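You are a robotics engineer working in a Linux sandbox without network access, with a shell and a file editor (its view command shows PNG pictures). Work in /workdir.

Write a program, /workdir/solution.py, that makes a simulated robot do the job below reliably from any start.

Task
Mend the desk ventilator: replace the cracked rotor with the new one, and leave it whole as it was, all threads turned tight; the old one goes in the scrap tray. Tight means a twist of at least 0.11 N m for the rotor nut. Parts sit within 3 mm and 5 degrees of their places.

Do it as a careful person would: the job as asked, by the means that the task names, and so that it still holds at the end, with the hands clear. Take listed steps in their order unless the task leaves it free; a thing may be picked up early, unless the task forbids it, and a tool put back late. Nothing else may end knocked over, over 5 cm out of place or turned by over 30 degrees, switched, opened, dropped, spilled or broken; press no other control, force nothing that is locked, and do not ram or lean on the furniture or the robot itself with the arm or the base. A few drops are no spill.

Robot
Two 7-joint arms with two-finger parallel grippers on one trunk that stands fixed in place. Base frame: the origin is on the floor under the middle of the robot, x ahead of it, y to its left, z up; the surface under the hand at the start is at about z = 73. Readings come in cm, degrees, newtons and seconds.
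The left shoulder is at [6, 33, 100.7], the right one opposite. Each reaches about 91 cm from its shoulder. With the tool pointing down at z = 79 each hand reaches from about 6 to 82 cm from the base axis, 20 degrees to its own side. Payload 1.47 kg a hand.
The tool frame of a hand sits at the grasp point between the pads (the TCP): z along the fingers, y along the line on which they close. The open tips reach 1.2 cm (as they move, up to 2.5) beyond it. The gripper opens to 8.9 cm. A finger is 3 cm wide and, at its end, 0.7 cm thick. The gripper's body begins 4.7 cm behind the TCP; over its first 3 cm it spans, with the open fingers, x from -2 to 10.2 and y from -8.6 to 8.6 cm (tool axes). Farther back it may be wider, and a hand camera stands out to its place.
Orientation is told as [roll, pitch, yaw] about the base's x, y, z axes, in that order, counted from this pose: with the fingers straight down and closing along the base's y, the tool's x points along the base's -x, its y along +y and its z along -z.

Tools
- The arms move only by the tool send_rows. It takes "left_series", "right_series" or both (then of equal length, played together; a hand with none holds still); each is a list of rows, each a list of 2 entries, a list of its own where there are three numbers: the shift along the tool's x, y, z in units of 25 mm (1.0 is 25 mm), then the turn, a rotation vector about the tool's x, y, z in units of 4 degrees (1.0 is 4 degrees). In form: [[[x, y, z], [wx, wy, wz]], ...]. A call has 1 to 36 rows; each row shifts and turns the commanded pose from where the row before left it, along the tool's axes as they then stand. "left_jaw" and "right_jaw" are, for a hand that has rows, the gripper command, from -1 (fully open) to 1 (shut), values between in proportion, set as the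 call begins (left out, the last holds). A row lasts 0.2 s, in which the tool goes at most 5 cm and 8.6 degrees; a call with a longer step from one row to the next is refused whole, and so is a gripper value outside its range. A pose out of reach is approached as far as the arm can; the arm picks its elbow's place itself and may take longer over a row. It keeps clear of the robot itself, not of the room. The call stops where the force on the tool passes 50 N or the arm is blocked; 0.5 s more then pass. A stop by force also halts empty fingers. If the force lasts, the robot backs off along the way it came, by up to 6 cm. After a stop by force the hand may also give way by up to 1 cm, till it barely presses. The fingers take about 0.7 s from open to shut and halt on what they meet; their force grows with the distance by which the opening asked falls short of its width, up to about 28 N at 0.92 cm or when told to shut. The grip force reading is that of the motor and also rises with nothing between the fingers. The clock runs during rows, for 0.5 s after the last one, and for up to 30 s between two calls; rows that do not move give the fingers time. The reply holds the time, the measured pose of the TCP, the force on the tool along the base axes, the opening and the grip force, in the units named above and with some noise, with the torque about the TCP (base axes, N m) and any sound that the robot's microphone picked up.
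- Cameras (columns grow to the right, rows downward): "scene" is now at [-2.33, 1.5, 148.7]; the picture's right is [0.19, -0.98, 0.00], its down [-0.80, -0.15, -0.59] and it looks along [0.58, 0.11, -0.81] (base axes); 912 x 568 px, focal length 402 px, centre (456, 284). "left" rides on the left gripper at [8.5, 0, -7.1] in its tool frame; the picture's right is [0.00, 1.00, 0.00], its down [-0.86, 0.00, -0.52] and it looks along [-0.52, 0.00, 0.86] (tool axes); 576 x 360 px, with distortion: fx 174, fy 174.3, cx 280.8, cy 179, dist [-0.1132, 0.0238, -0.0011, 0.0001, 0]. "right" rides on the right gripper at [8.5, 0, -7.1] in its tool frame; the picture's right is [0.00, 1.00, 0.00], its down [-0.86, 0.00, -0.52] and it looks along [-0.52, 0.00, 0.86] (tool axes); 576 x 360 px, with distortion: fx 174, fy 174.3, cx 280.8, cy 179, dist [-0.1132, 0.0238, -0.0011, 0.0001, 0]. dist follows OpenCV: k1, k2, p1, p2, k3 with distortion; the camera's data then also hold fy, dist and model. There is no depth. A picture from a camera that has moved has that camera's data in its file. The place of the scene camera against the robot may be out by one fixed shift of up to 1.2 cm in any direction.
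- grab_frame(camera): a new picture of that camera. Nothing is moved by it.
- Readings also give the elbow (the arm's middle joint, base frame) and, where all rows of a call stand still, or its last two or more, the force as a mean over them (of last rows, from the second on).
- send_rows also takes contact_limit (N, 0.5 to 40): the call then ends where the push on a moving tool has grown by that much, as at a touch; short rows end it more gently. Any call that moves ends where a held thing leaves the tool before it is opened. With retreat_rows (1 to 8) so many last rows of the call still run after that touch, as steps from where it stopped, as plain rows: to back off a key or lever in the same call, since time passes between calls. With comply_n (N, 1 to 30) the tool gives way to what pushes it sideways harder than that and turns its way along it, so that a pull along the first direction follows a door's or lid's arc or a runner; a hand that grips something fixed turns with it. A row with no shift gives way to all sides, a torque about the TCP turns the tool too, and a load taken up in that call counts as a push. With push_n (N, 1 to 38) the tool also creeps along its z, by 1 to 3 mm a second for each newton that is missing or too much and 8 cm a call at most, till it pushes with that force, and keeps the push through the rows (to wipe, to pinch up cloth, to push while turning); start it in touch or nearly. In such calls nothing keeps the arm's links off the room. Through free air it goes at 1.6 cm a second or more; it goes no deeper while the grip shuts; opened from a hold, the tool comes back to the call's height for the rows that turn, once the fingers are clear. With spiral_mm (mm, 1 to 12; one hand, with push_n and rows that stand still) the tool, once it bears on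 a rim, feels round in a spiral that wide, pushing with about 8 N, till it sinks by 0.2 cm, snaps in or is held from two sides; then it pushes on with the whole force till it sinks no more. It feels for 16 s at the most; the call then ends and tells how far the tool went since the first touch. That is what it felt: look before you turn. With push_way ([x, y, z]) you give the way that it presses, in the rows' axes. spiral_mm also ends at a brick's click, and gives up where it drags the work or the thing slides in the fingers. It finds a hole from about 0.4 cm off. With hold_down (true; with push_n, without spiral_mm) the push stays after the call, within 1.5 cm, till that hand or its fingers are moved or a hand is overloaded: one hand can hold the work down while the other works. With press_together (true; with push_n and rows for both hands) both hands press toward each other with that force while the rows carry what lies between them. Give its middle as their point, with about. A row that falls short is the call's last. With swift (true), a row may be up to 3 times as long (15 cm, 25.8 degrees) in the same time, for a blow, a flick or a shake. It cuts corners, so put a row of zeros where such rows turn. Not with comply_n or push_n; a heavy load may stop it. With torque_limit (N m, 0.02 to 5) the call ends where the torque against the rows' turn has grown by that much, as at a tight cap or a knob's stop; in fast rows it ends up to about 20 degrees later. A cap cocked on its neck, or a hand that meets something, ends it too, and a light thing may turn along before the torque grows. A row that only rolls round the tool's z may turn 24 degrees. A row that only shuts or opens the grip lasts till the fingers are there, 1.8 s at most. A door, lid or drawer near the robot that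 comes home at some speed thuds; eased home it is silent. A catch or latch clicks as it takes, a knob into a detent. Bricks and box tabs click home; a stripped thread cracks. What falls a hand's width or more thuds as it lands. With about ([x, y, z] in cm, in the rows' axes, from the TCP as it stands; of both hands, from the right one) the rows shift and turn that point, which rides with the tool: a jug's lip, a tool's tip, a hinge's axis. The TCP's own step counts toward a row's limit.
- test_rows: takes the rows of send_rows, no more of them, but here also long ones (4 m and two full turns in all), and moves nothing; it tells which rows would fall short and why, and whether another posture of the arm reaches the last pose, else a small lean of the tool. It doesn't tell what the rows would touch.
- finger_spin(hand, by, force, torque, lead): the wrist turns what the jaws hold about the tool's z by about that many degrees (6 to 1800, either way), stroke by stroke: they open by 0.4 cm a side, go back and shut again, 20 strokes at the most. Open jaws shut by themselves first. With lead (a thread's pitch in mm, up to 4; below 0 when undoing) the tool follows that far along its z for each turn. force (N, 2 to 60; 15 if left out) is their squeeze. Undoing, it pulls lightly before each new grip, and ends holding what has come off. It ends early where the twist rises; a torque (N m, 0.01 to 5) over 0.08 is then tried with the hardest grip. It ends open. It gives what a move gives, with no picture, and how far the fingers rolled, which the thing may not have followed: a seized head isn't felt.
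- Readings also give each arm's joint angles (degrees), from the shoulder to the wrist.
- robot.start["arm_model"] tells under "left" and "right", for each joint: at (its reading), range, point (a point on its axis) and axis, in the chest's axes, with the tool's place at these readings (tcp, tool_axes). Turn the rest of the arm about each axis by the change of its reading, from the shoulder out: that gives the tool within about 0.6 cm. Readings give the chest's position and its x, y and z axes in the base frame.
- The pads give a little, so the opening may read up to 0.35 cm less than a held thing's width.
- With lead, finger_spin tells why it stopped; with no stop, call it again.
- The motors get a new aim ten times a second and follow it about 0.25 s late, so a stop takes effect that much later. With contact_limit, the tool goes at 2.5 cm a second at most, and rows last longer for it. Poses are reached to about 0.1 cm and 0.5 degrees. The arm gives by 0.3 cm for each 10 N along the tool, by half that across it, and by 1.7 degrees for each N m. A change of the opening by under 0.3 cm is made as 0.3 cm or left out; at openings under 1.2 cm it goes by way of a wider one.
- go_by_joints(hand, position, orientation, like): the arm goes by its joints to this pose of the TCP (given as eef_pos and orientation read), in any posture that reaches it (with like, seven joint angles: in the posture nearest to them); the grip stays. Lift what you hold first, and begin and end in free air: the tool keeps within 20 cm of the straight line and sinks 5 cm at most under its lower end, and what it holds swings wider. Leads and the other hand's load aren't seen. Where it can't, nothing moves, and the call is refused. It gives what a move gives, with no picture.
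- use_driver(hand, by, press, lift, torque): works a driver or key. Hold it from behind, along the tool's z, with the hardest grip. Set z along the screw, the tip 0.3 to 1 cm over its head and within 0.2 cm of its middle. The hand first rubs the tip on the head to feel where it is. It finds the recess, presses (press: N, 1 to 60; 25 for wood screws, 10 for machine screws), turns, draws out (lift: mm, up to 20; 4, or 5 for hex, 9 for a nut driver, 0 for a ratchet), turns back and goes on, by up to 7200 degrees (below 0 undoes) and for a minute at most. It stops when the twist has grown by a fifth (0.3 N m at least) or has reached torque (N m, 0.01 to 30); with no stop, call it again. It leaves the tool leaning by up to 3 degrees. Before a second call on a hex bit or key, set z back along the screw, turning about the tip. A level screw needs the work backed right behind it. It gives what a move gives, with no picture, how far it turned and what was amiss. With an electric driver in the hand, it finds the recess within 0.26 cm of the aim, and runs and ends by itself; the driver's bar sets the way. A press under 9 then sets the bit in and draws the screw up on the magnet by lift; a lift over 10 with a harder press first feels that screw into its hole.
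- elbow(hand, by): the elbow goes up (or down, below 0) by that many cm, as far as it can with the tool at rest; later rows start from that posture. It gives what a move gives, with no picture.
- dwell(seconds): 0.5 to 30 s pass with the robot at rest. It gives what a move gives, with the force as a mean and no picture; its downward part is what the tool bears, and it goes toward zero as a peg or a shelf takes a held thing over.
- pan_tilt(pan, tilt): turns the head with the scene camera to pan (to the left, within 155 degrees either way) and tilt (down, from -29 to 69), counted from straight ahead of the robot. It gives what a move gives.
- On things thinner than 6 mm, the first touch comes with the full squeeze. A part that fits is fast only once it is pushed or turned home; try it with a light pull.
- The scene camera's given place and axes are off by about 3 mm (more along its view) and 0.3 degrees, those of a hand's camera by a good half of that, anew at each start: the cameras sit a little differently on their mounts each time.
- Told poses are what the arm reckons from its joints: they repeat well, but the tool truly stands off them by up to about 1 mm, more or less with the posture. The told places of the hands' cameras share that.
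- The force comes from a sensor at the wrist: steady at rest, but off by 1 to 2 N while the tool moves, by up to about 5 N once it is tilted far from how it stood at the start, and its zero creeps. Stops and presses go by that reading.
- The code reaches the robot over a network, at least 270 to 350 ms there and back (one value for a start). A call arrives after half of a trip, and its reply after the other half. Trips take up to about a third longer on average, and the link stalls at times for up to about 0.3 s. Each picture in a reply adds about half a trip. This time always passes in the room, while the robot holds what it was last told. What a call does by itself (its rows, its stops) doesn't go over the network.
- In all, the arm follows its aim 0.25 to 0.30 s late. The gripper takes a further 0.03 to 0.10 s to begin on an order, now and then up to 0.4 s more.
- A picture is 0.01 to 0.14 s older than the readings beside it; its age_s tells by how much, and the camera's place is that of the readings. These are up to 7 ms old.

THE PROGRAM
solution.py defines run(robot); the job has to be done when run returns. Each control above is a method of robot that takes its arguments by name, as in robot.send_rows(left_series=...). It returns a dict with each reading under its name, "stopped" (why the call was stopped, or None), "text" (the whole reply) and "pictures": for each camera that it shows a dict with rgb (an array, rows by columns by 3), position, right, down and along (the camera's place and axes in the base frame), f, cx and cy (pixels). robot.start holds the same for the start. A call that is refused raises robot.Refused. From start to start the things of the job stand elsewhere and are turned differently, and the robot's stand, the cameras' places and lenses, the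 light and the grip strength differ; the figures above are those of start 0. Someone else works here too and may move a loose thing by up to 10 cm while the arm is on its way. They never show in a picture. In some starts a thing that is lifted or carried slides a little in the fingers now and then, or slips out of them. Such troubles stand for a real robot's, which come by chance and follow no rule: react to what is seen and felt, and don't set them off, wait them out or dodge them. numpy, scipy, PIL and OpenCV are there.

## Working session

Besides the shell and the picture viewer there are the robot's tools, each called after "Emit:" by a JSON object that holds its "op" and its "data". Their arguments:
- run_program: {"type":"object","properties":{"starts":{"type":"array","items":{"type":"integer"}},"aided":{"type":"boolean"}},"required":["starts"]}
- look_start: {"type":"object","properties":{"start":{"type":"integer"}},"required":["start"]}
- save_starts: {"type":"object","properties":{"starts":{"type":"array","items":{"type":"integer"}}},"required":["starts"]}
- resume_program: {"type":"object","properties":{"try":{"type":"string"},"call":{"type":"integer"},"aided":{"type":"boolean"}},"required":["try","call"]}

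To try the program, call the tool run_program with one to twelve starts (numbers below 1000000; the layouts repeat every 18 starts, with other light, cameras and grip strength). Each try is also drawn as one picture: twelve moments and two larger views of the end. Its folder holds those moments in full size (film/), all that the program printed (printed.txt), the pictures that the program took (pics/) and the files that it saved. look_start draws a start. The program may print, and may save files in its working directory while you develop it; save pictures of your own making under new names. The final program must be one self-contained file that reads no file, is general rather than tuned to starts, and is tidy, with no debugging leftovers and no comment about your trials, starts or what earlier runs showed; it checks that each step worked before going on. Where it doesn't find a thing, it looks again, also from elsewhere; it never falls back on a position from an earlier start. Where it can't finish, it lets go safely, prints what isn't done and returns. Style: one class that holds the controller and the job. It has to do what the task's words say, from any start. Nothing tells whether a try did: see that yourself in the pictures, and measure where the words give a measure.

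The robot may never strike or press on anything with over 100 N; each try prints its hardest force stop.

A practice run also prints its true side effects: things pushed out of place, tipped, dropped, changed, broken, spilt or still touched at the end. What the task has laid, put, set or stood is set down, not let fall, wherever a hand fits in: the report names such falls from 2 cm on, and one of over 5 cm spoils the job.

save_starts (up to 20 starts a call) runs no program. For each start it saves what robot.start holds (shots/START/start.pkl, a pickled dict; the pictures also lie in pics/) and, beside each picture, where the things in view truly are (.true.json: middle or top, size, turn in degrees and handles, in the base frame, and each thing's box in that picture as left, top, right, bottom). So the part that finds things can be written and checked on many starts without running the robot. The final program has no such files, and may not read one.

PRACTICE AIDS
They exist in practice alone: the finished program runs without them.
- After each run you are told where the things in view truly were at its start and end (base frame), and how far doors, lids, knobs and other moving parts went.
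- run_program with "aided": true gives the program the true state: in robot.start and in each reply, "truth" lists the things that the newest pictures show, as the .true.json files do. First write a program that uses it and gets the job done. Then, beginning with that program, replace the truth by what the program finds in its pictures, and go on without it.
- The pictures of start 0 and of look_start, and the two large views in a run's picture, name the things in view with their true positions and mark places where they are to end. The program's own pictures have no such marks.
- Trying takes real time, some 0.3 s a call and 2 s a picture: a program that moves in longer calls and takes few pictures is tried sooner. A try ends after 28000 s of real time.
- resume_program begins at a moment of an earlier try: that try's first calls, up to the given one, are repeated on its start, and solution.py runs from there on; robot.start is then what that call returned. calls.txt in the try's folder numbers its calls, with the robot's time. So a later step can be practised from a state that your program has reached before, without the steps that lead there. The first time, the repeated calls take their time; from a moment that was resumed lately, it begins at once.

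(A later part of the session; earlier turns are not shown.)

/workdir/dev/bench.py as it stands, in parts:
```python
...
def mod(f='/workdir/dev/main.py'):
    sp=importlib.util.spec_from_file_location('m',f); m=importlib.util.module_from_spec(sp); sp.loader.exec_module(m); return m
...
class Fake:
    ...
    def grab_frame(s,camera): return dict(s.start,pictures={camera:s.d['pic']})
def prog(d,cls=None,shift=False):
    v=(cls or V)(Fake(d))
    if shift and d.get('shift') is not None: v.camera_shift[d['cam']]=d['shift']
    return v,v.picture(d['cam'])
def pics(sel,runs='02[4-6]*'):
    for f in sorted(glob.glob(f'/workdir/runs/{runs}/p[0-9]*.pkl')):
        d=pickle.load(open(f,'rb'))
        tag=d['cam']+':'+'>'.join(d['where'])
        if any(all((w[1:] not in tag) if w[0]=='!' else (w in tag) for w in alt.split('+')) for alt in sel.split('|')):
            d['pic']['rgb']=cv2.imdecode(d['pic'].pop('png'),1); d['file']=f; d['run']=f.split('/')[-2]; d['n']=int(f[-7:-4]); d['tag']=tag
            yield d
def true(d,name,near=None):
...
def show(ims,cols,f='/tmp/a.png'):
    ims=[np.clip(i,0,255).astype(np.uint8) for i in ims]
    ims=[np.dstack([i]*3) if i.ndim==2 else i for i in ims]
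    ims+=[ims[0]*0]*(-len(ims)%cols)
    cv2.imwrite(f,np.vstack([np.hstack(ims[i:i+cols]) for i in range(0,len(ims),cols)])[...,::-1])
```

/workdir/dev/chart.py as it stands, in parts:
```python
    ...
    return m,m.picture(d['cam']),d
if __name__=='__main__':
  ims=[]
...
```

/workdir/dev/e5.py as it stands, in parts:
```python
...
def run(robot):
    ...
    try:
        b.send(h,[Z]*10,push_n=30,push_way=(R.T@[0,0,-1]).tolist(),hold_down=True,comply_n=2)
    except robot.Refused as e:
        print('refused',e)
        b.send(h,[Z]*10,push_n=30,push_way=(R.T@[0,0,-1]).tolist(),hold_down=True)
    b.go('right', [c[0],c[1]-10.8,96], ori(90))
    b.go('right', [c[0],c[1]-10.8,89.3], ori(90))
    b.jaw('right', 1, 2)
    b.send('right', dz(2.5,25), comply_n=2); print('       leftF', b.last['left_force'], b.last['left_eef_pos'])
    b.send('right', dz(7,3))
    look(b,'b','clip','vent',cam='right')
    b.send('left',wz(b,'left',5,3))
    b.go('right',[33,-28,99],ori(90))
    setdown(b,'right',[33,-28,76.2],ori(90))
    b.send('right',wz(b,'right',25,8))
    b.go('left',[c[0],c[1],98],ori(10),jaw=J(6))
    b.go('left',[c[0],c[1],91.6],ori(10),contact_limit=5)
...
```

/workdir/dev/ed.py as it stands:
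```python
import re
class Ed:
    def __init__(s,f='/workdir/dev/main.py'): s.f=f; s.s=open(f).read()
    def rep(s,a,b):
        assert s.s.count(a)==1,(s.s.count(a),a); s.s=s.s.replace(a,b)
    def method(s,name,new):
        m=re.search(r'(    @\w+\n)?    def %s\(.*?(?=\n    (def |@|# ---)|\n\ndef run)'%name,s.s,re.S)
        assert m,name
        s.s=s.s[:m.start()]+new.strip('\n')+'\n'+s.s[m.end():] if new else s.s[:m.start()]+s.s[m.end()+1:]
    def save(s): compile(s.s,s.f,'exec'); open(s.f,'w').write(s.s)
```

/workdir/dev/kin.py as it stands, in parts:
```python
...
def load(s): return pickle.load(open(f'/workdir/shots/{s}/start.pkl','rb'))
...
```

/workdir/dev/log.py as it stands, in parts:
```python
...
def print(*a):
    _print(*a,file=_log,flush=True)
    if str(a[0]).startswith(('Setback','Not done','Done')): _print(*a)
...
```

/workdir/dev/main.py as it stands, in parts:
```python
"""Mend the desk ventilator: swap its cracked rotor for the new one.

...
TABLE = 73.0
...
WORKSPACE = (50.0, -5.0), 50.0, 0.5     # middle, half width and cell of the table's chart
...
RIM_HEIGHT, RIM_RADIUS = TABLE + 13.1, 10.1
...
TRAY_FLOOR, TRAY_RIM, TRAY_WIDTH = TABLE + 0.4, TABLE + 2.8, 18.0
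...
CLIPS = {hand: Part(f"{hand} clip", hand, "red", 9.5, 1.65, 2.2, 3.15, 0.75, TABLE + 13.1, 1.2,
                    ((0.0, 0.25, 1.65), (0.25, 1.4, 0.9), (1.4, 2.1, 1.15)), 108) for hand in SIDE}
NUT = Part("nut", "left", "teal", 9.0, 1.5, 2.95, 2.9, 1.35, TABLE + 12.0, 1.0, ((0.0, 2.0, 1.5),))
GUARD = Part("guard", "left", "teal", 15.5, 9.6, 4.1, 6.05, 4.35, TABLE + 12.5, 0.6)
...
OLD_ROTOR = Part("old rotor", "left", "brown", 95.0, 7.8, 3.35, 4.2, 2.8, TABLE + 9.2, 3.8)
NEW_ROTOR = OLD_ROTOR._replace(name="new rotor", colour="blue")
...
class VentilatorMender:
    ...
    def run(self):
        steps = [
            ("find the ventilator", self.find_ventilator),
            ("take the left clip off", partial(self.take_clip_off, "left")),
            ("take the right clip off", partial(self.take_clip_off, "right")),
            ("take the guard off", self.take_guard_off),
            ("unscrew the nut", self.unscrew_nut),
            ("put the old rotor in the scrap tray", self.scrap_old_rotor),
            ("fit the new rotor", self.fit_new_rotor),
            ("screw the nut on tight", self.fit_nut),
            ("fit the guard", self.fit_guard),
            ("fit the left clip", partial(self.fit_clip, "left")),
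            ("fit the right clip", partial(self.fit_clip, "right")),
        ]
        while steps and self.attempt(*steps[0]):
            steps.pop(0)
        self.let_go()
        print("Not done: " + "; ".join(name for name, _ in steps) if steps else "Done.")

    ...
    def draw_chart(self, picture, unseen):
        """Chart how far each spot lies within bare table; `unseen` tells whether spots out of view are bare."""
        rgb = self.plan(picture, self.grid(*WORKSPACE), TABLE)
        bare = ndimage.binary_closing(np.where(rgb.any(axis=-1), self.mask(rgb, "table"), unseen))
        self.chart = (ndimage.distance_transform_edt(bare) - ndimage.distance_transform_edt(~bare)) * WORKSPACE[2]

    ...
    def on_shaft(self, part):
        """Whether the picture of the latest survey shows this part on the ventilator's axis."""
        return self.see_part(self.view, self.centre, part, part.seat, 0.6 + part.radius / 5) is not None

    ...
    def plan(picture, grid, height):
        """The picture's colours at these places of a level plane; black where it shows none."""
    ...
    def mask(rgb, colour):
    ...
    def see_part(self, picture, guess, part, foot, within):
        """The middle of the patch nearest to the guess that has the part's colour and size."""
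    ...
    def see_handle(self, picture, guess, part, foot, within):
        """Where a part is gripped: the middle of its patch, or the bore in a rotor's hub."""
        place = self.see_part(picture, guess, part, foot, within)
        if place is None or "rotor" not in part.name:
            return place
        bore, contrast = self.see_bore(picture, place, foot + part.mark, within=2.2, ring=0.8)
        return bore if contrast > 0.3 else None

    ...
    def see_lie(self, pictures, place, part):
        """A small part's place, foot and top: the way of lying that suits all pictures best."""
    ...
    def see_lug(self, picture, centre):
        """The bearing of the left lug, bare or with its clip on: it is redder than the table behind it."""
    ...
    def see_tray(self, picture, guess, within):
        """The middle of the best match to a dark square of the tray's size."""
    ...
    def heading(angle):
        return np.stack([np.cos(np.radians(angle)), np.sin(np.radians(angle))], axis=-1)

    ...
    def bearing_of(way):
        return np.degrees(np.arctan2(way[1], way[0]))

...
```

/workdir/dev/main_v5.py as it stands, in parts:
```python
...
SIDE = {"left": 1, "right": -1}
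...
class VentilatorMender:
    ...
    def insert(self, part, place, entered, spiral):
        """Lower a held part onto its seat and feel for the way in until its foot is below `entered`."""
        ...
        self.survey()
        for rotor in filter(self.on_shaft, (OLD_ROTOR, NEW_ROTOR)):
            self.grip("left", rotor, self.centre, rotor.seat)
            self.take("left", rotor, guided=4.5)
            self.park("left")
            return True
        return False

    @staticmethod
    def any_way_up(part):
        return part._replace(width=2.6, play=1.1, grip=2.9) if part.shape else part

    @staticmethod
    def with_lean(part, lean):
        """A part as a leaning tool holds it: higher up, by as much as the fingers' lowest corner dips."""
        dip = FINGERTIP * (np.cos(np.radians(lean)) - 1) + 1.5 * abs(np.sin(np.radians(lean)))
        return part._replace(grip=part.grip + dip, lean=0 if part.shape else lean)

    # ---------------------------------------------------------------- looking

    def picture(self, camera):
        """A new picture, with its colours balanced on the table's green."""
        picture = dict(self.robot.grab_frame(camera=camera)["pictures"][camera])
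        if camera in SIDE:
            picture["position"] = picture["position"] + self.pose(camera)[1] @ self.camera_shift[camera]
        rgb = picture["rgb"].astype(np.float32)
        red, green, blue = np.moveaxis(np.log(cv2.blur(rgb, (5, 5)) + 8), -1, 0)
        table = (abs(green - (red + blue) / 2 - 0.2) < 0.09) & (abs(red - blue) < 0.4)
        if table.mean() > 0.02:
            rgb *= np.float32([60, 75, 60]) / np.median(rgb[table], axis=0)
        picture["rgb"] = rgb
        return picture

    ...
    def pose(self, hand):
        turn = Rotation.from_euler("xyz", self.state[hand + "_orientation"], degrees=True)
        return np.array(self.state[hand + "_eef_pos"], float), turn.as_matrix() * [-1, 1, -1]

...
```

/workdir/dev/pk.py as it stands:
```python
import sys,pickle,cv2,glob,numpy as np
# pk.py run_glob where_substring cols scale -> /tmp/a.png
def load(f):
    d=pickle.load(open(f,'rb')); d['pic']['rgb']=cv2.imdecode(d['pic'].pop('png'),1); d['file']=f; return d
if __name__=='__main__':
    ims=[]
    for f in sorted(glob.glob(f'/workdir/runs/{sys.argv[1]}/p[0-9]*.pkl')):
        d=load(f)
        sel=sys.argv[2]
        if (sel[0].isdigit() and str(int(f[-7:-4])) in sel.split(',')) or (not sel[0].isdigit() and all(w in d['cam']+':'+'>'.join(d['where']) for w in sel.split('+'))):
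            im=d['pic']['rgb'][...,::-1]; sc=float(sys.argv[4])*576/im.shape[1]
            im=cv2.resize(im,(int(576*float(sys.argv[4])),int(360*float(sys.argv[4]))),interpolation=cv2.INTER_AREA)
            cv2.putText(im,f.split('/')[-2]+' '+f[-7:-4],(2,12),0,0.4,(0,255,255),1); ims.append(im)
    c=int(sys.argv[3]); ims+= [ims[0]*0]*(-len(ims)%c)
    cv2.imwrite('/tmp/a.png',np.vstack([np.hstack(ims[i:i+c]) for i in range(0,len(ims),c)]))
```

View /tmp/a.png

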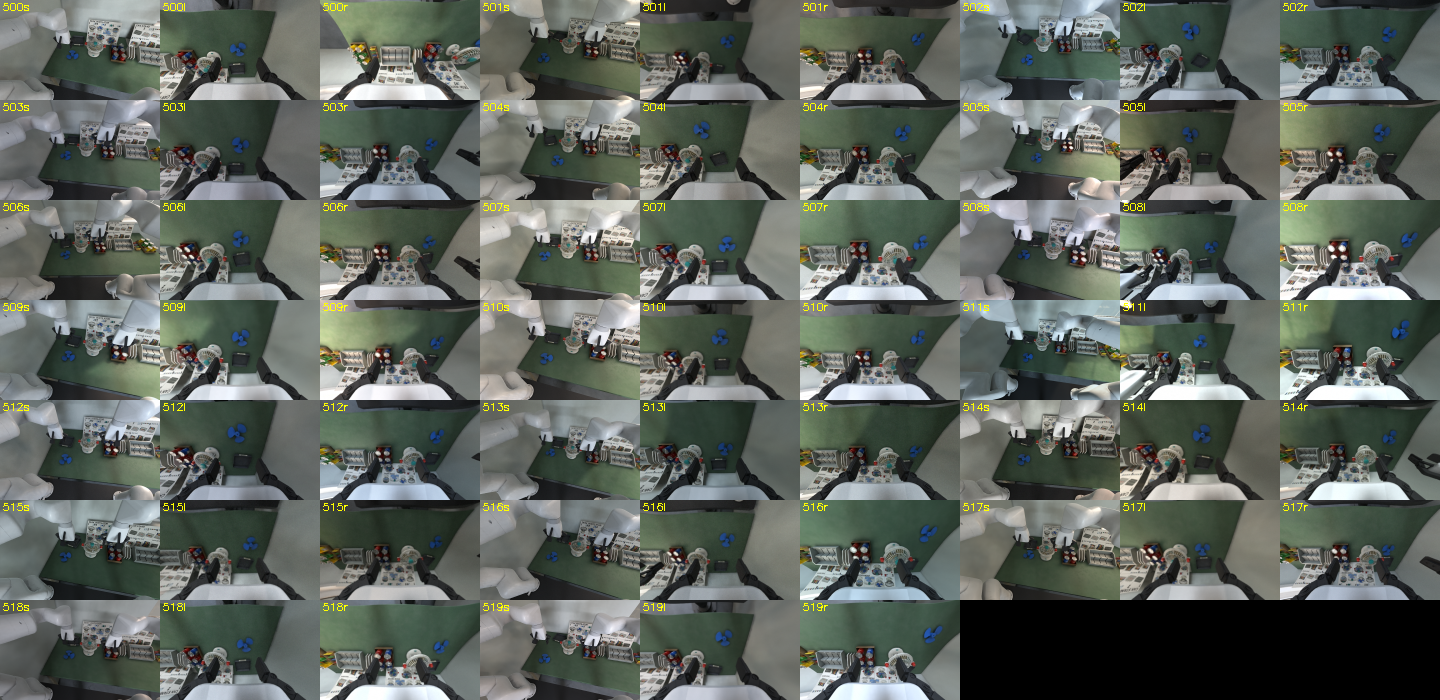

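```bash
cd /workdir && cat > /tmp/e.py <<'EOF'
import sys; sys.path.insert(0,'/workdir/dev')
from ed import Ed
e=Ed()
e.method('picture','''
    def picture(self, camera):
        picture = dict(self.robot.grab_frame(camera=camera)["pictures"][camera])
        if camera in SIDE:
            picture["position"] = picture["position"] + self.pose(camera)[1] @ self.camera_shift[camera]
        picture["rgb"] = self.balanced(np.float32(picture["rgb"]))
        return picture
''')
e.rep('''    @staticmethod
    def grid(middle, half, cell):''','''    @staticmethod
    def balanced(rgb):
        """Balance the colours on the table: the common hue that is a step greener than another common one, grey."""
        light = np.log(cv2.blur(rgb, (5, 5)) + 8)
        hues, bins = light[..., ::2] - light[..., 1:2], np.arange(-1.0, 1.0, 0.02)
        counts = ndimage.gaussian_filter(np.histogram2d(*hues.reshape(-1, 2).T, bins)[0], 2)
        pairs = counts[:-9, :-9] * counts[9:, 9:]
        off = hues - bins[list(np.unravel_index(pairs.argmax(), pairs.shape))]
        table = (abs(off.mean(axis=-1)) < 0.09) & (np.ptp(off, axis=-1) < 0.3)
        return rgb * np.float32([60, 75, 60]) / np.median(rgb[table], axis=0)

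    @staticmethod
    def grid(middle, half, cell):''')
e.save()
EOF
python3 /tmp/e.py; cat > dev/t10.py <<'EOF'
from bench import *
O=mod('/workdir/dev/main_v5.py').VentilatorMender
rng=np.random.default_rng(0); D=[]; A=[]
for i,d in enumerate(pics(':','0[345][237]_*')):
    if i%5: continue
    v,p=prog(d); _,q=prog(d,O); g=np.log(p['rgb'].mean((0,1))/q['rgb'].mean((0,1)))
    D.append((abs(g-g[1]).max(),d['run'],d['n'],d['cam'],g.round(2)))
    c=np.exp(rng.uniform(-1,1)*np.array([0.35,0,-0.3])+rng.normal(0,0.05,3)-0.1); raw=d['pic']['rgb']; ok=raw.max(-1)<170
    d['pic']['rgb']=np.clip(raw*c,0,255).astype(np.uint8); _,r=prog(d); g=np.log(r['rgb'][ok].mean(0)/p['rgb'][ok].mean(0))
    A.append((abs(g-g[1]).max(),d['run'],d['n'],d['cam'],g.round(2)))
for X in (D,A):
    X=[x for x in X if X is A or 'start41' not in x[1]]
    X.sort(key=lambda x:-x[0]); print(len(X),np.percentile([x[0] for x in X],[50,90,99]).round(3)); [print(x[1:]) for x in X[:6]]
EOF
cd dev && time python3 t10.py
```

```text
787 [0.004 0.021 0.033]
('053_start33', 38, 'left', array([0.08, 0.01, 0.  ], dtype=float32))
('047_start15', 69, 'left', array([0.08, 0.03, 0.  ], dtype=float32))
('047_start15', 59, 'left', array([0.08, 0.03, 0.  ], dtype=float32))
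('047_start15', 14, 'left', array([0.06, 0.02, 0.02], dtype=float32))
('037_start8', 21, 'left', array([ 0.02,  0.02, -0.02], dtype=float32))
('047_start8', 38, 'left', array([0.06, 0.02, 0.05], dtype=float32))
815 [0.011 0.023 0.034]
('033_start19', 29, 'scene', array([-0.17, -0.11, -0.1 ], dtype=float32))
('033_start24', 12, 'right', array([-0.09, -0.07, -0.03], dtype=float32))
('047_start1', 280, 'scene', array([ 0.03, -0.01,  0.  ], dtype=float32))
('053_start28', 19, 'left', array([ 0.03, -0.01,  0.  ], dtype=float32))
('037_start8', 31, 'left', array([ 0.02, -0.02,  0.01], dtype=float32))
('047_start5', 69, 'scene', array([-0.01, -0.02,  0.02], dtype=float32))
real	2m44.055s
user	2m38.208s
sys	0m3.099s
```

```bash
cd /workdir/dev && cat > t11.py <<'EOF'
from bench import *
from scipy import ndimage
from scipy.optimize import least_squares
from main import RIM_RADIUS,RIM_HEIGHT
import os
if not os.path.exists('/tmp/rims.pkl'):
    S=[]; cnt={}
    for d in pics('left:+survey+measure','0[2345][2367]_*'):
        k=(d['run'],d['where'][0]); cnt[k]=cnt.get(k,0)+1
        if cnt[k]>(4 if 'start29' in d['run'] else 1) or d['where'][0] in('find_ventilator','take_guard_off','unscrew_nut'): continue
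        c,t=true(d,'desk ventilator')
        S.append((d,c))
    pickle.dump(S,open('/tmp/rims.pkl','wb'))
S=pickle.load(open('/tmp/rims.pkl','rb'))
def degrade(d,rng):
    im=cv2.GaussianBlur(np.float32(d['pic']['rgb']),(0,0),rng.uniform(0.5,1.3))*rng.uniform(0.6,1.4)
    im=im+rng.normal(0,rng.uniform(2,6),im.shape)
    return dict(d,pic=dict(d['pic'],rgb=np.clip(im,0,255).astype(np.uint8)))
def rim(self,picture,guess,k):
    ways = self.heading(self.bearing_of(-picture["down"]) + np.arange(-110, 111, 2))
    middles = self.grid(guess, 11.0, 0.25).reshape(-1, 1, 2)
    if k is None:
        f=lambda g:self.plan(picture,g,RIM_HEIGHT).min(axis=-1)
        inner, outer = (f(middles + (RIM_RADIUS + beyond) * ways[::2]) for beyond in (-0.2, 0.35))
        step = np.clip(np.log((inner + 8) / (outer + 8)), -0.6, 0.6).mean(axis=1)
    else:
        f=lambda g:self.plan(picture,g,RIM_HEIGHT)@np.float32([0.5,-k,0.5])
        inner, outer = (np.maximum(0,f(middles + (RIM_RADIUS + beyond) * ways[::2])) for beyond in (-0.2, 0.35))
        seen=self.plan(picture,middles + (RIM_RADIUS + 0.5) * ways[::2],RIM_HEIGHT).any(axis=-1)
        step = (np.clip(np.log((inner + 8) / (outer + 8)), -0.6, 0.6)*seen).mean(axis=1)
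    middle = middles[step.argmax(), 0]
    second=step[np.linalg.norm(middles[:,0]-middle,axis=1)>2].max()
    radii = RIM_RADIUS + np.arange(-0.8, 0.8, 0.02)
    for _ in range(2):
        slope = ndimage.gaussian_filter(f(middle + radii[:, None, None] * ways), (6, 0.7), order=(1, 0), mode="nearest")
        edge = radii[20:-20][slope[20:-20].argmin(axis=0)]
        fit = least_squares(lambda circle: ways @ circle[:2] + circle[2] - edge, [0, 0, RIM_RADIUS],loss="cauchy", f_scale=0.05)
        middle = middle + fit.x[:2]
    return [*middle,fit.x[2],np.mean(abs(fit.fun) < 0.1),step.max(),second]
if __name__=='__main__':
  print(len(S),sum(c is not None for d,c in S))
  for aug in (0,1):
    rng=np.random.default_rng(1); R={k:[] for k in (None,0.3,0.5,0.65)}
    for d,c in S:
        v,p=prog(degrade(d,rng) if aug else d,shift=True); g=np.array(d['state']['left_eef_pos'][:2])
        for k in R: r=rim(v,p,g,k); R[k].append(r+list(np.subtract(r[:2],c[:2]) if c is not None else (np.nan,np.nan))+[np.linalg.norm(r[:2]-d['centre'])])
    for k,r in R.items():
        r=np.array(r); P=lambda x,q:np.nanpercentile(x,q).round(2)
        print(aug,k,'far',(r[:,8]>2.5).sum(),'radius',P(r[:,2],[0,2,10,50,100]),'inl',P(r[:,3],[0,2,50]),'step',P(r[:,4],[0,2,50]),'second',P(r[:,5],[50,100]),'bias',np.nanmean(r[:,6:8],0).round(3),'sd',np.nanstd(r[:,6:8],0).round(3))
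EOF
time python3 t11.py
```

```text
336 194Traceback (most recent call last):
  File "/workdir/dev/t11.py", line 46, in <module>
    for k in R: r=rim(v,p,g,k); R[k].append(r+list(np.subtract(r[:2],c[:2]) if c is not None else (np.nan,np.nan))+[np.linalg.norm(r[:2]-d['centre'])])
                                                                                                                                         ~^^^^^^^^^^
KeyError: 'centre'

real	0m7.804s
user	0m5.635s
sys	0m1.651s
```

```bash
cd /workdir/dev && sed -i "s/r\[:2\]-d\['centre'\]/r[:2]-d.get('centre',g)/" t11.py && time python3 t11.py
```

```text
336 194
0 None far 2 radius [ 9.76  9.79  9.95 10.07 10.3 ] inl [0.31 0.74 0.83] step [0.27 0.31 0.44] second [0.19 0.28] bias [-0.064  0.104] sd [0.102 0.137]
0 0.3 far 0 radius [ 9.76  9.78  9.94 10.07 10.3 ] inl [0.72 0.75 0.83] step [0.3  0.32 0.44] second [0.16 0.22] bias [-0.062  0.104] sd [0.102 0.137]
0 0.5 far 0 radius [ 9.76  9.79  9.94 10.07 10.3 ] inl [0.72 0.75 0.83] step [0.32 0.33 0.44] second [0.16 0.22] bias [-0.062  0.105] sd [0.102 0.136]
0 0.65 far 0 radius [ 9.76  9.79  9.94 10.06 10.3 ] inl [0.72 0.75 0.83] step [0.33 0.34 0.44] second [0.17 0.22] bias [-0.062  0.107] sd [0.102 0.136]
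1 None far 2 radius [ 9.76  9.79  9.96 10.08 10.33] inl [0.39 0.73 0.82] step [0.27 0.3  0.43] second [0.19 0.28] bias [-0.072  0.098] sd [0.103 0.136]
1 0.3 far 0 radius [ 9.76  9.79  9.95 10.08 10.33] inl [0.72 0.74 0.82] step [0.29 0.31 0.44] second [0.15 0.21] bias [-0.069  0.097] sd [0.103 0.136]
1 0.5 far 0 radius [ 9.76  9.79  9.95 10.08 10.34] inl [0.73 0.75 0.83] step [0.31 0.33 0.44] second [0.16 0.22] bias [-0.069  0.099] sd [0.102 0.135]
1 0.65 far 0 radius [ 9.75  9.79  9.95 10.08 10.35] inl [0.59 0.73 0.82] step [0.32 0.34 0.44] second [0.17 0.25] bias [-0.069  0.101] sd [0.102 0.136]
real	5m36.753s
user	4m59.476s
sys	1m2.265s
```

```bash
cd /workdir/dev && python3 - <<'EOF'
from ed import Ed
e=Ed()
e.rep('''        step = np.clip(np.log((inner + 8) / (outer + 8)), -0.6, 0.6).mean(axis=1)
''','''        step = np.mean(np.clip(np.log((inner + 8) / (outer + 8)), -0.6, 0.6) * (outer > 0), axis=1)
''')
e.save()
EOF
grep PIC ../runs/053_start39/log.txt | awk '{print $3,$4,$5}' | sed 's/find_loose>find_loose/fl/; s/pick_up>make_ready/mr/' | tr '\n' ';'
cat > t12.py <<'EOF'
from bench import *
from main import *
import collections
def degrade(d,rng):
    im=np.float32(d['pic']['rgb']); s=rng.uniform(0.3,1.2); gain=rng.uniform(0.6,1.5); gam=rng.uniform(0.85,1.18); sat=rng.uniform(0.85,1.15); nz=rng.uniform(1,6); cast=rng.uniform(-1,1)
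    im=cv2.GaussianBlur(im,(0,0),s); m=im.mean(-1,keepdims=True); im=np.maximum(m+sat*(im-m),0)
    im=100*(im/100)**gam*gain*np.exp(cast*np.array([0.25,0,-0.2]))+rng.normal(0,nz,im.shape)
    return dict(d,pic=dict(d['pic'],rgb=np.clip(im,0,255).astype(np.uint8))),np.round([s,gain,gam,sat,nz,cast],2).tolist()
def tests(d,v,p,prev):
    w=d['where']; step=w[0]; cam=d['cam']; v.centre=d['centre']; v.bearing=90.; v.view=p; v.places=d['places']
    here=None if cam=='scene' else v.pose(cam)[0][:2]
    hand=cam if cam!='scene' else ('left' if np.linalg.norm(v.places.get('left clip',np.zeros(2))-(v.centre if v.centre is not None else 0))>14 else 'right')
    part={'fit_new_rotor':NEW_ROTOR,'fit_nut':NUT,'fit_guard':GUARD,'take_guard_off':GUARD}.get(step,CLIPS[hand])
    if step=='find_ventilator' and cam=='scene': yield 'fan',v.see_part(p,WORKSPACE[0],GUARD,GUARD.seat,32.)
    elif 'survey' in w:
        v.bearing=None
        try: yield 'lug',np.array([v.see_lug(p,here)/10])
        except RuntimeError: yield 'lug',None
        if step in('unscrew_nut','scrap_old_rotor','fit_new_rotor','fit_nut'):
            for q in (NUT,OLD_ROTOR,NEW_ROTOR): yield 'shaft '+step+' '+q.name,np.array([1.*v.on_shaft(q)])
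    elif 'look_into_tray' in w:
        t=v.see_tray(p,d['tray'],11.); yield 'tray',t
        if t is not None: yield 'in tray',v.see_part(p,t,OLD_ROTOR,TRAY_FLOOR,2.5)
    elif 'find_tray' in w: yield 'tray '+cam,v.see_tray(p,v.centre+(5,15),35.)
    elif 'find_loose' in w:
        if cam=='scene': yield 'scene '+part.name,v.see_part(p,v.places.get(part.name,v.centre),part,TABLE,45.)
        else:
            q=v.see_handle(p,here,part,TABLE,12.); yield w[-1]+' '+part.name,q
            if part.shape and 'measure' in w and q is not None and prev: yield 'lie '+part.name,v.see_lie((prev,p),q,part)[2]
    elif 'measure' in w and (cam=='right' or 'sight' in w): yield 'seated '+part.name,v.see_part(p,here,part,part.seat,1.5)
    elif 'free_place' in w: v.draw_chart(p,False); yield 'chart',np.array([v.chart.max()/5])
rng=np.random.default_rng(int(sys.argv[2])); N=collections.Counter(); B=collections.Counter(); prev={}; tray=None
for d in pics(':',sys.argv[1]):
    d['tray']=tray; v,p=prog(d,shift=True); ref=dict(tests(d,v,p,prev.get(-1))); prev[-1]=p
    if ref.get('tray scene') is not None: tray=ref['tray scene']
    for j in range(2):
        e,par=degrade(d,np.random.default_rng(hash((int(d['run'][9:]),j,len(d['cam']),int(sys.argv[2])))%2**31)); v,p=prog(e,shift=True); got=dict(tests(e,v,p,prev.get(j))); prev[j]=p
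        for k,a in ref.items():
            b=got.get(k); N[k]+=1
            if (a is None)!=(b is None) or a is not None and np.linalg.norm(a-b)>(0.15 if k.startswith(('measure','seated','lug')) else 0.8):
                B[k]+=1; print(d['run'],d['n'],k,None if a is None else a.round(1),None if b is None else b.round(1),par)
print({k:(B[k],N[k]) for k in N if B[k]})
EOF
(timeout 560 python3 t12.py '053_start3[1-3]' 1 > /tmp/o1 2>&1 &  timeout 560 python3 t12.py '053_start3[689]' 1 > /tmp/o2 2>&1; wait); cat /tmp/o1 /tmp/o2 | cut -c1-200 | tail -60
```

```text
1 scene find_ventilator>look_around>scene;2 left find_ventilator>survey>measure;3 left find_ventilator>survey>measure;4 left find_ventilator>calibrate>measure;5 left find_ventilator>calibrate>measure;6 right find_ventilator>calibrate>measure;7 right find_ventilator>calibrate>measure;8 left take_clip_off>survey>measure;9 left take_clip_off>sight>measure;10 scene take_clip_off>put_aside>park>free_place>scene;11 left take_clip_off>survey>measure;12 right take_clip_off>sight>measure;13 scene take_clip_off>put_aside>park>free_place>scene;14 left take_guard_off>survey>measure;15 left take_guard_off>sight>measure;16 scene take_guard_off>put_aside>park>free_place>scene;17 left unscrew_nut>survey>measure;18 scene unscrew_nut>put_aside>park>free_place>scene;19 left scrap_old_rotor>survey>measure;20 scene scrap_old_rotor>find_tray>look_around>scene;21 left scrap_old_rotor>find_tray>look_into_tray;22 left scrap_old_rotor>look_into_tray;23 left fit_new_rotor>survey>measure;24 scene fit_new_rotor>mr>fl>look_around>scene;25 left fit_new_rotor>mr>fl>examine>look_down;26 left fit_new_rotor>mr>fl>examine>inspect>sight>measure;27 left fit_new_rotor>survey>measure;28 left fit_nut>survey>measure;29 scene fit_nut>mr>fl>look_around>scene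;30 left fit_nut>mr>fl>examine>look_down;31 left fit_nut>mr>fl>examine>inspect>sight>measure;32 left fit_nut>survey>measure;33 left fit_guard>survey>measure;34 scene fit_guard>mr>fl>look_around>scene;35 left fit_guard>mr>fl>examine>look_down;36 left fit_guard>mr>fl>examine>inspect>sight>measure;37 left fit_guard>survey>measure;38 left fit_guard>sight>measure;39 left fit_clip>survey>measure;40 scene fit_clip>mr>fl>look_around>scene;41 left fit_clip>mr>fl>examine>look_down;42 left fit_clip>mr>fl>examine>inspect>sight>measure;43 left fit_clip>sight>measure;44 left fit_clip>survey>measure;45 scene fit_clip>mr>fl>look_around>scene;46 right fit_clip>mr>fl>examine>look_down;47 right fit_clip>mr>fl>examine>inspect>sight>measure;48 right fit_clip>sight>measure;053_start31 39 shaft fit_nut new rotor [1.] [0.] [0.88, 0.82, 0.9, 1.05, 5.03, 0.42]
053_start33 30 look_down nut [42.5  1.9] [ 39.5 -10.4] [0.79, 1.42, 1.01, 0.89, 1.67, 0.84]
053_start33 30 look_down nut [42.5  1.9] [ 39.5 -10.4] [1.17, 1.02, 0.94, 0.87, 2.85, -0.8]
053_start33 32 shaft fit_nut new rotor [1.] [0.] [0.79, 1.42, 1.01, 0.89, 1.67, 0.84]
053_start33 32 shaft fit_nut new rotor [1.] [0.] [1.17, 1.02, 0.94, 0.87, 2.85, -0.8]
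053_start33 36 look_down guard [39.9 -9.1] None [0.79, 1.42, 1.01, 0.89, 1.67, 0.84]
053_start33 36 look_down guard [39.9 -9.1] None [1.17, 1.02, 0.94, 0.87, 2.85, -0.8]
053_start33 37 measure guard [39.9 -9. ] None [0.79, 1.42, 1.01, 0.89, 1.67, 0.84]
053_start33 37 measure guard [39.9 -9. ] None [1.17, 1.02, 0.94, 0.87, 2.85, -0.8]
{'shaft fit_nut new rotor': (3, 16), 'look_down nut': (2, 10), 'look_down guard': (2, 6), 'measure guard': (2, 6)}
{}
```

```bash
cd /workdir/dev && cat > /tmp/t.py <<'EOF'
import sys; sys.path.insert(0,'/workdir/dev')
from bench import *
from main import *
ims=[]
for d in pics('fit_guard+find_loose+left:|fit_nut+find_loose+left:','0[345][37]_*'):
    v,p=prog(d,shift=True); v.centre=d['centre']; part=GUARD if d['where'][0]=='fit_guard' else NUT
    q=v.see_part(p,v.pose('left')[0][:2],part,TABLE,12.)
    if q is None: continue
    g=v.grid(q,3.5,0.05); rgb=v.plan(p,g,TABLE+part.mark); a=v.mask(rgb,'teal').sum()*0.0025; c=rgb[60:80,60:80].mean((0,1))
    ims.append((min(c[1:])-c[0]+100*np.log(c[1]/c[0]),d['run'],d['n'],part.name,round(a,1),c.round(),rgb))
ims.sort(key=lambda x:x[0])
for i in ims[:12]+ims[-2:]: print(i[1:6])
show([i[6] for i in ims[:12]+ims[-2:]],7); print(len(ims))
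EOF
python3 /tmp/t.py
```

```text
('037_start5', 47, 'guard', np.float64(19.4), array([145., 198., 207.], dtype=float32))
('053_start31', 38, 'nut', np.float64(8.9), array([38., 99., 95.], dtype=float32))
('053_start31', 34, 'nut', np.float64(9.1), array([ 39., 101.,  97.], dtype=float32))
('037_start5', 46, 'guard', np.float64(20.3), array([ 78., 162., 162.], dtype=float32))
('033_start23', 33, 'nut', np.float64(8.6), array([ 39., 105.,  99.], dtype=float32))
('053_start32', 37, 'guard', np.float64(15.2), array([ 42., 113., 108.], dtype=float32))
('033_start23', 32, 'nut', np.float64(8.5), array([ 39., 107., 103.], dtype=float32))
('037_start13', 37, 'nut', np.float64(8.5), array([ 35., 101.,  96.], dtype=float32))
('053_start30', 40, 'nut', np.float64(8.7), array([ 35., 100.,  97.], dtype=float32))
('053_start30', 36, 'nut', np.float64(8.7), array([ 35., 101.,  96.], dtype=float32))
('033_start22', 36, 'nut', np.float64(8.9), array([ 34., 100.,  94.], dtype=float32))
('037_start13', 36, 'nut', np.float64(8.3), array([ 35., 103.,  97.], dtype=float32))
('033_start21', 34, 'guard', np.float64(16.0), array([ 40., 148., 141.], dtype=float32))
('047_start8', 87, 'guard', np.float64(17.8), array([ 37., 140., 140.], dtype=float32))
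176
```

View /tmp/a.png

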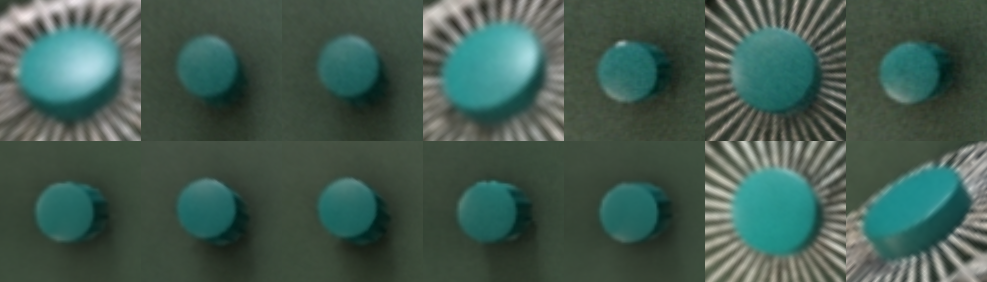

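```bash
cd /workdir/dev && cat > /tmp/t.py <<'EOF'
import sys; sys.path.insert(0,'/workdir/dev')
from bench import *
from main import *
src=open('/workdir/dev/t12.py').read(); exec(src[src.index('def degrade'):src.index('def tests')])
ims=[]
for n in (36,37):
  d=load(f'/workdir/runs/053_start33/p{n:03d}.pkl')
  for j in (-1,0):
    e=d if j<0 else degrade(d,np.random.default_rng(hash((33,j,4,1))%2**31))[0]
    v,p=prog(e,shift=True); v.centre=d['centre']
    g=v.grid((39.9,-9),14,0.1); rgb=v.plan(p,g,TABLE+GUARD.mark)
    ims+=[rgb,np.dstack([v.mask(rgb,'teal')*255,v.mask(rgb,'table')*120,0*rgb[...,0]])]
    def bare(radii):
        rings = np.array((39.9,-9)) + radii[:, None, None] * v.heading(np.arange(0, 360, 4))
        return v.mask(v.plan(p, rings, TABLE+GUARD.mark), "table").mean()
    print(n,j,bare(9.6*np.arange(0.3,0.6,0.05)),bare(9.6+np.arange(1.2,2.4,0.2)))
show(ims,4)
EOF
python3 /tmp/t.py
```

```text
36 -1 0.2 0.9814814814814815
36 0 0.6 0.9814814814814815
37 -1 0.5259259259259259 0.9148148148148149
37 0 0.8611111111111112 0.9166666666666666
```

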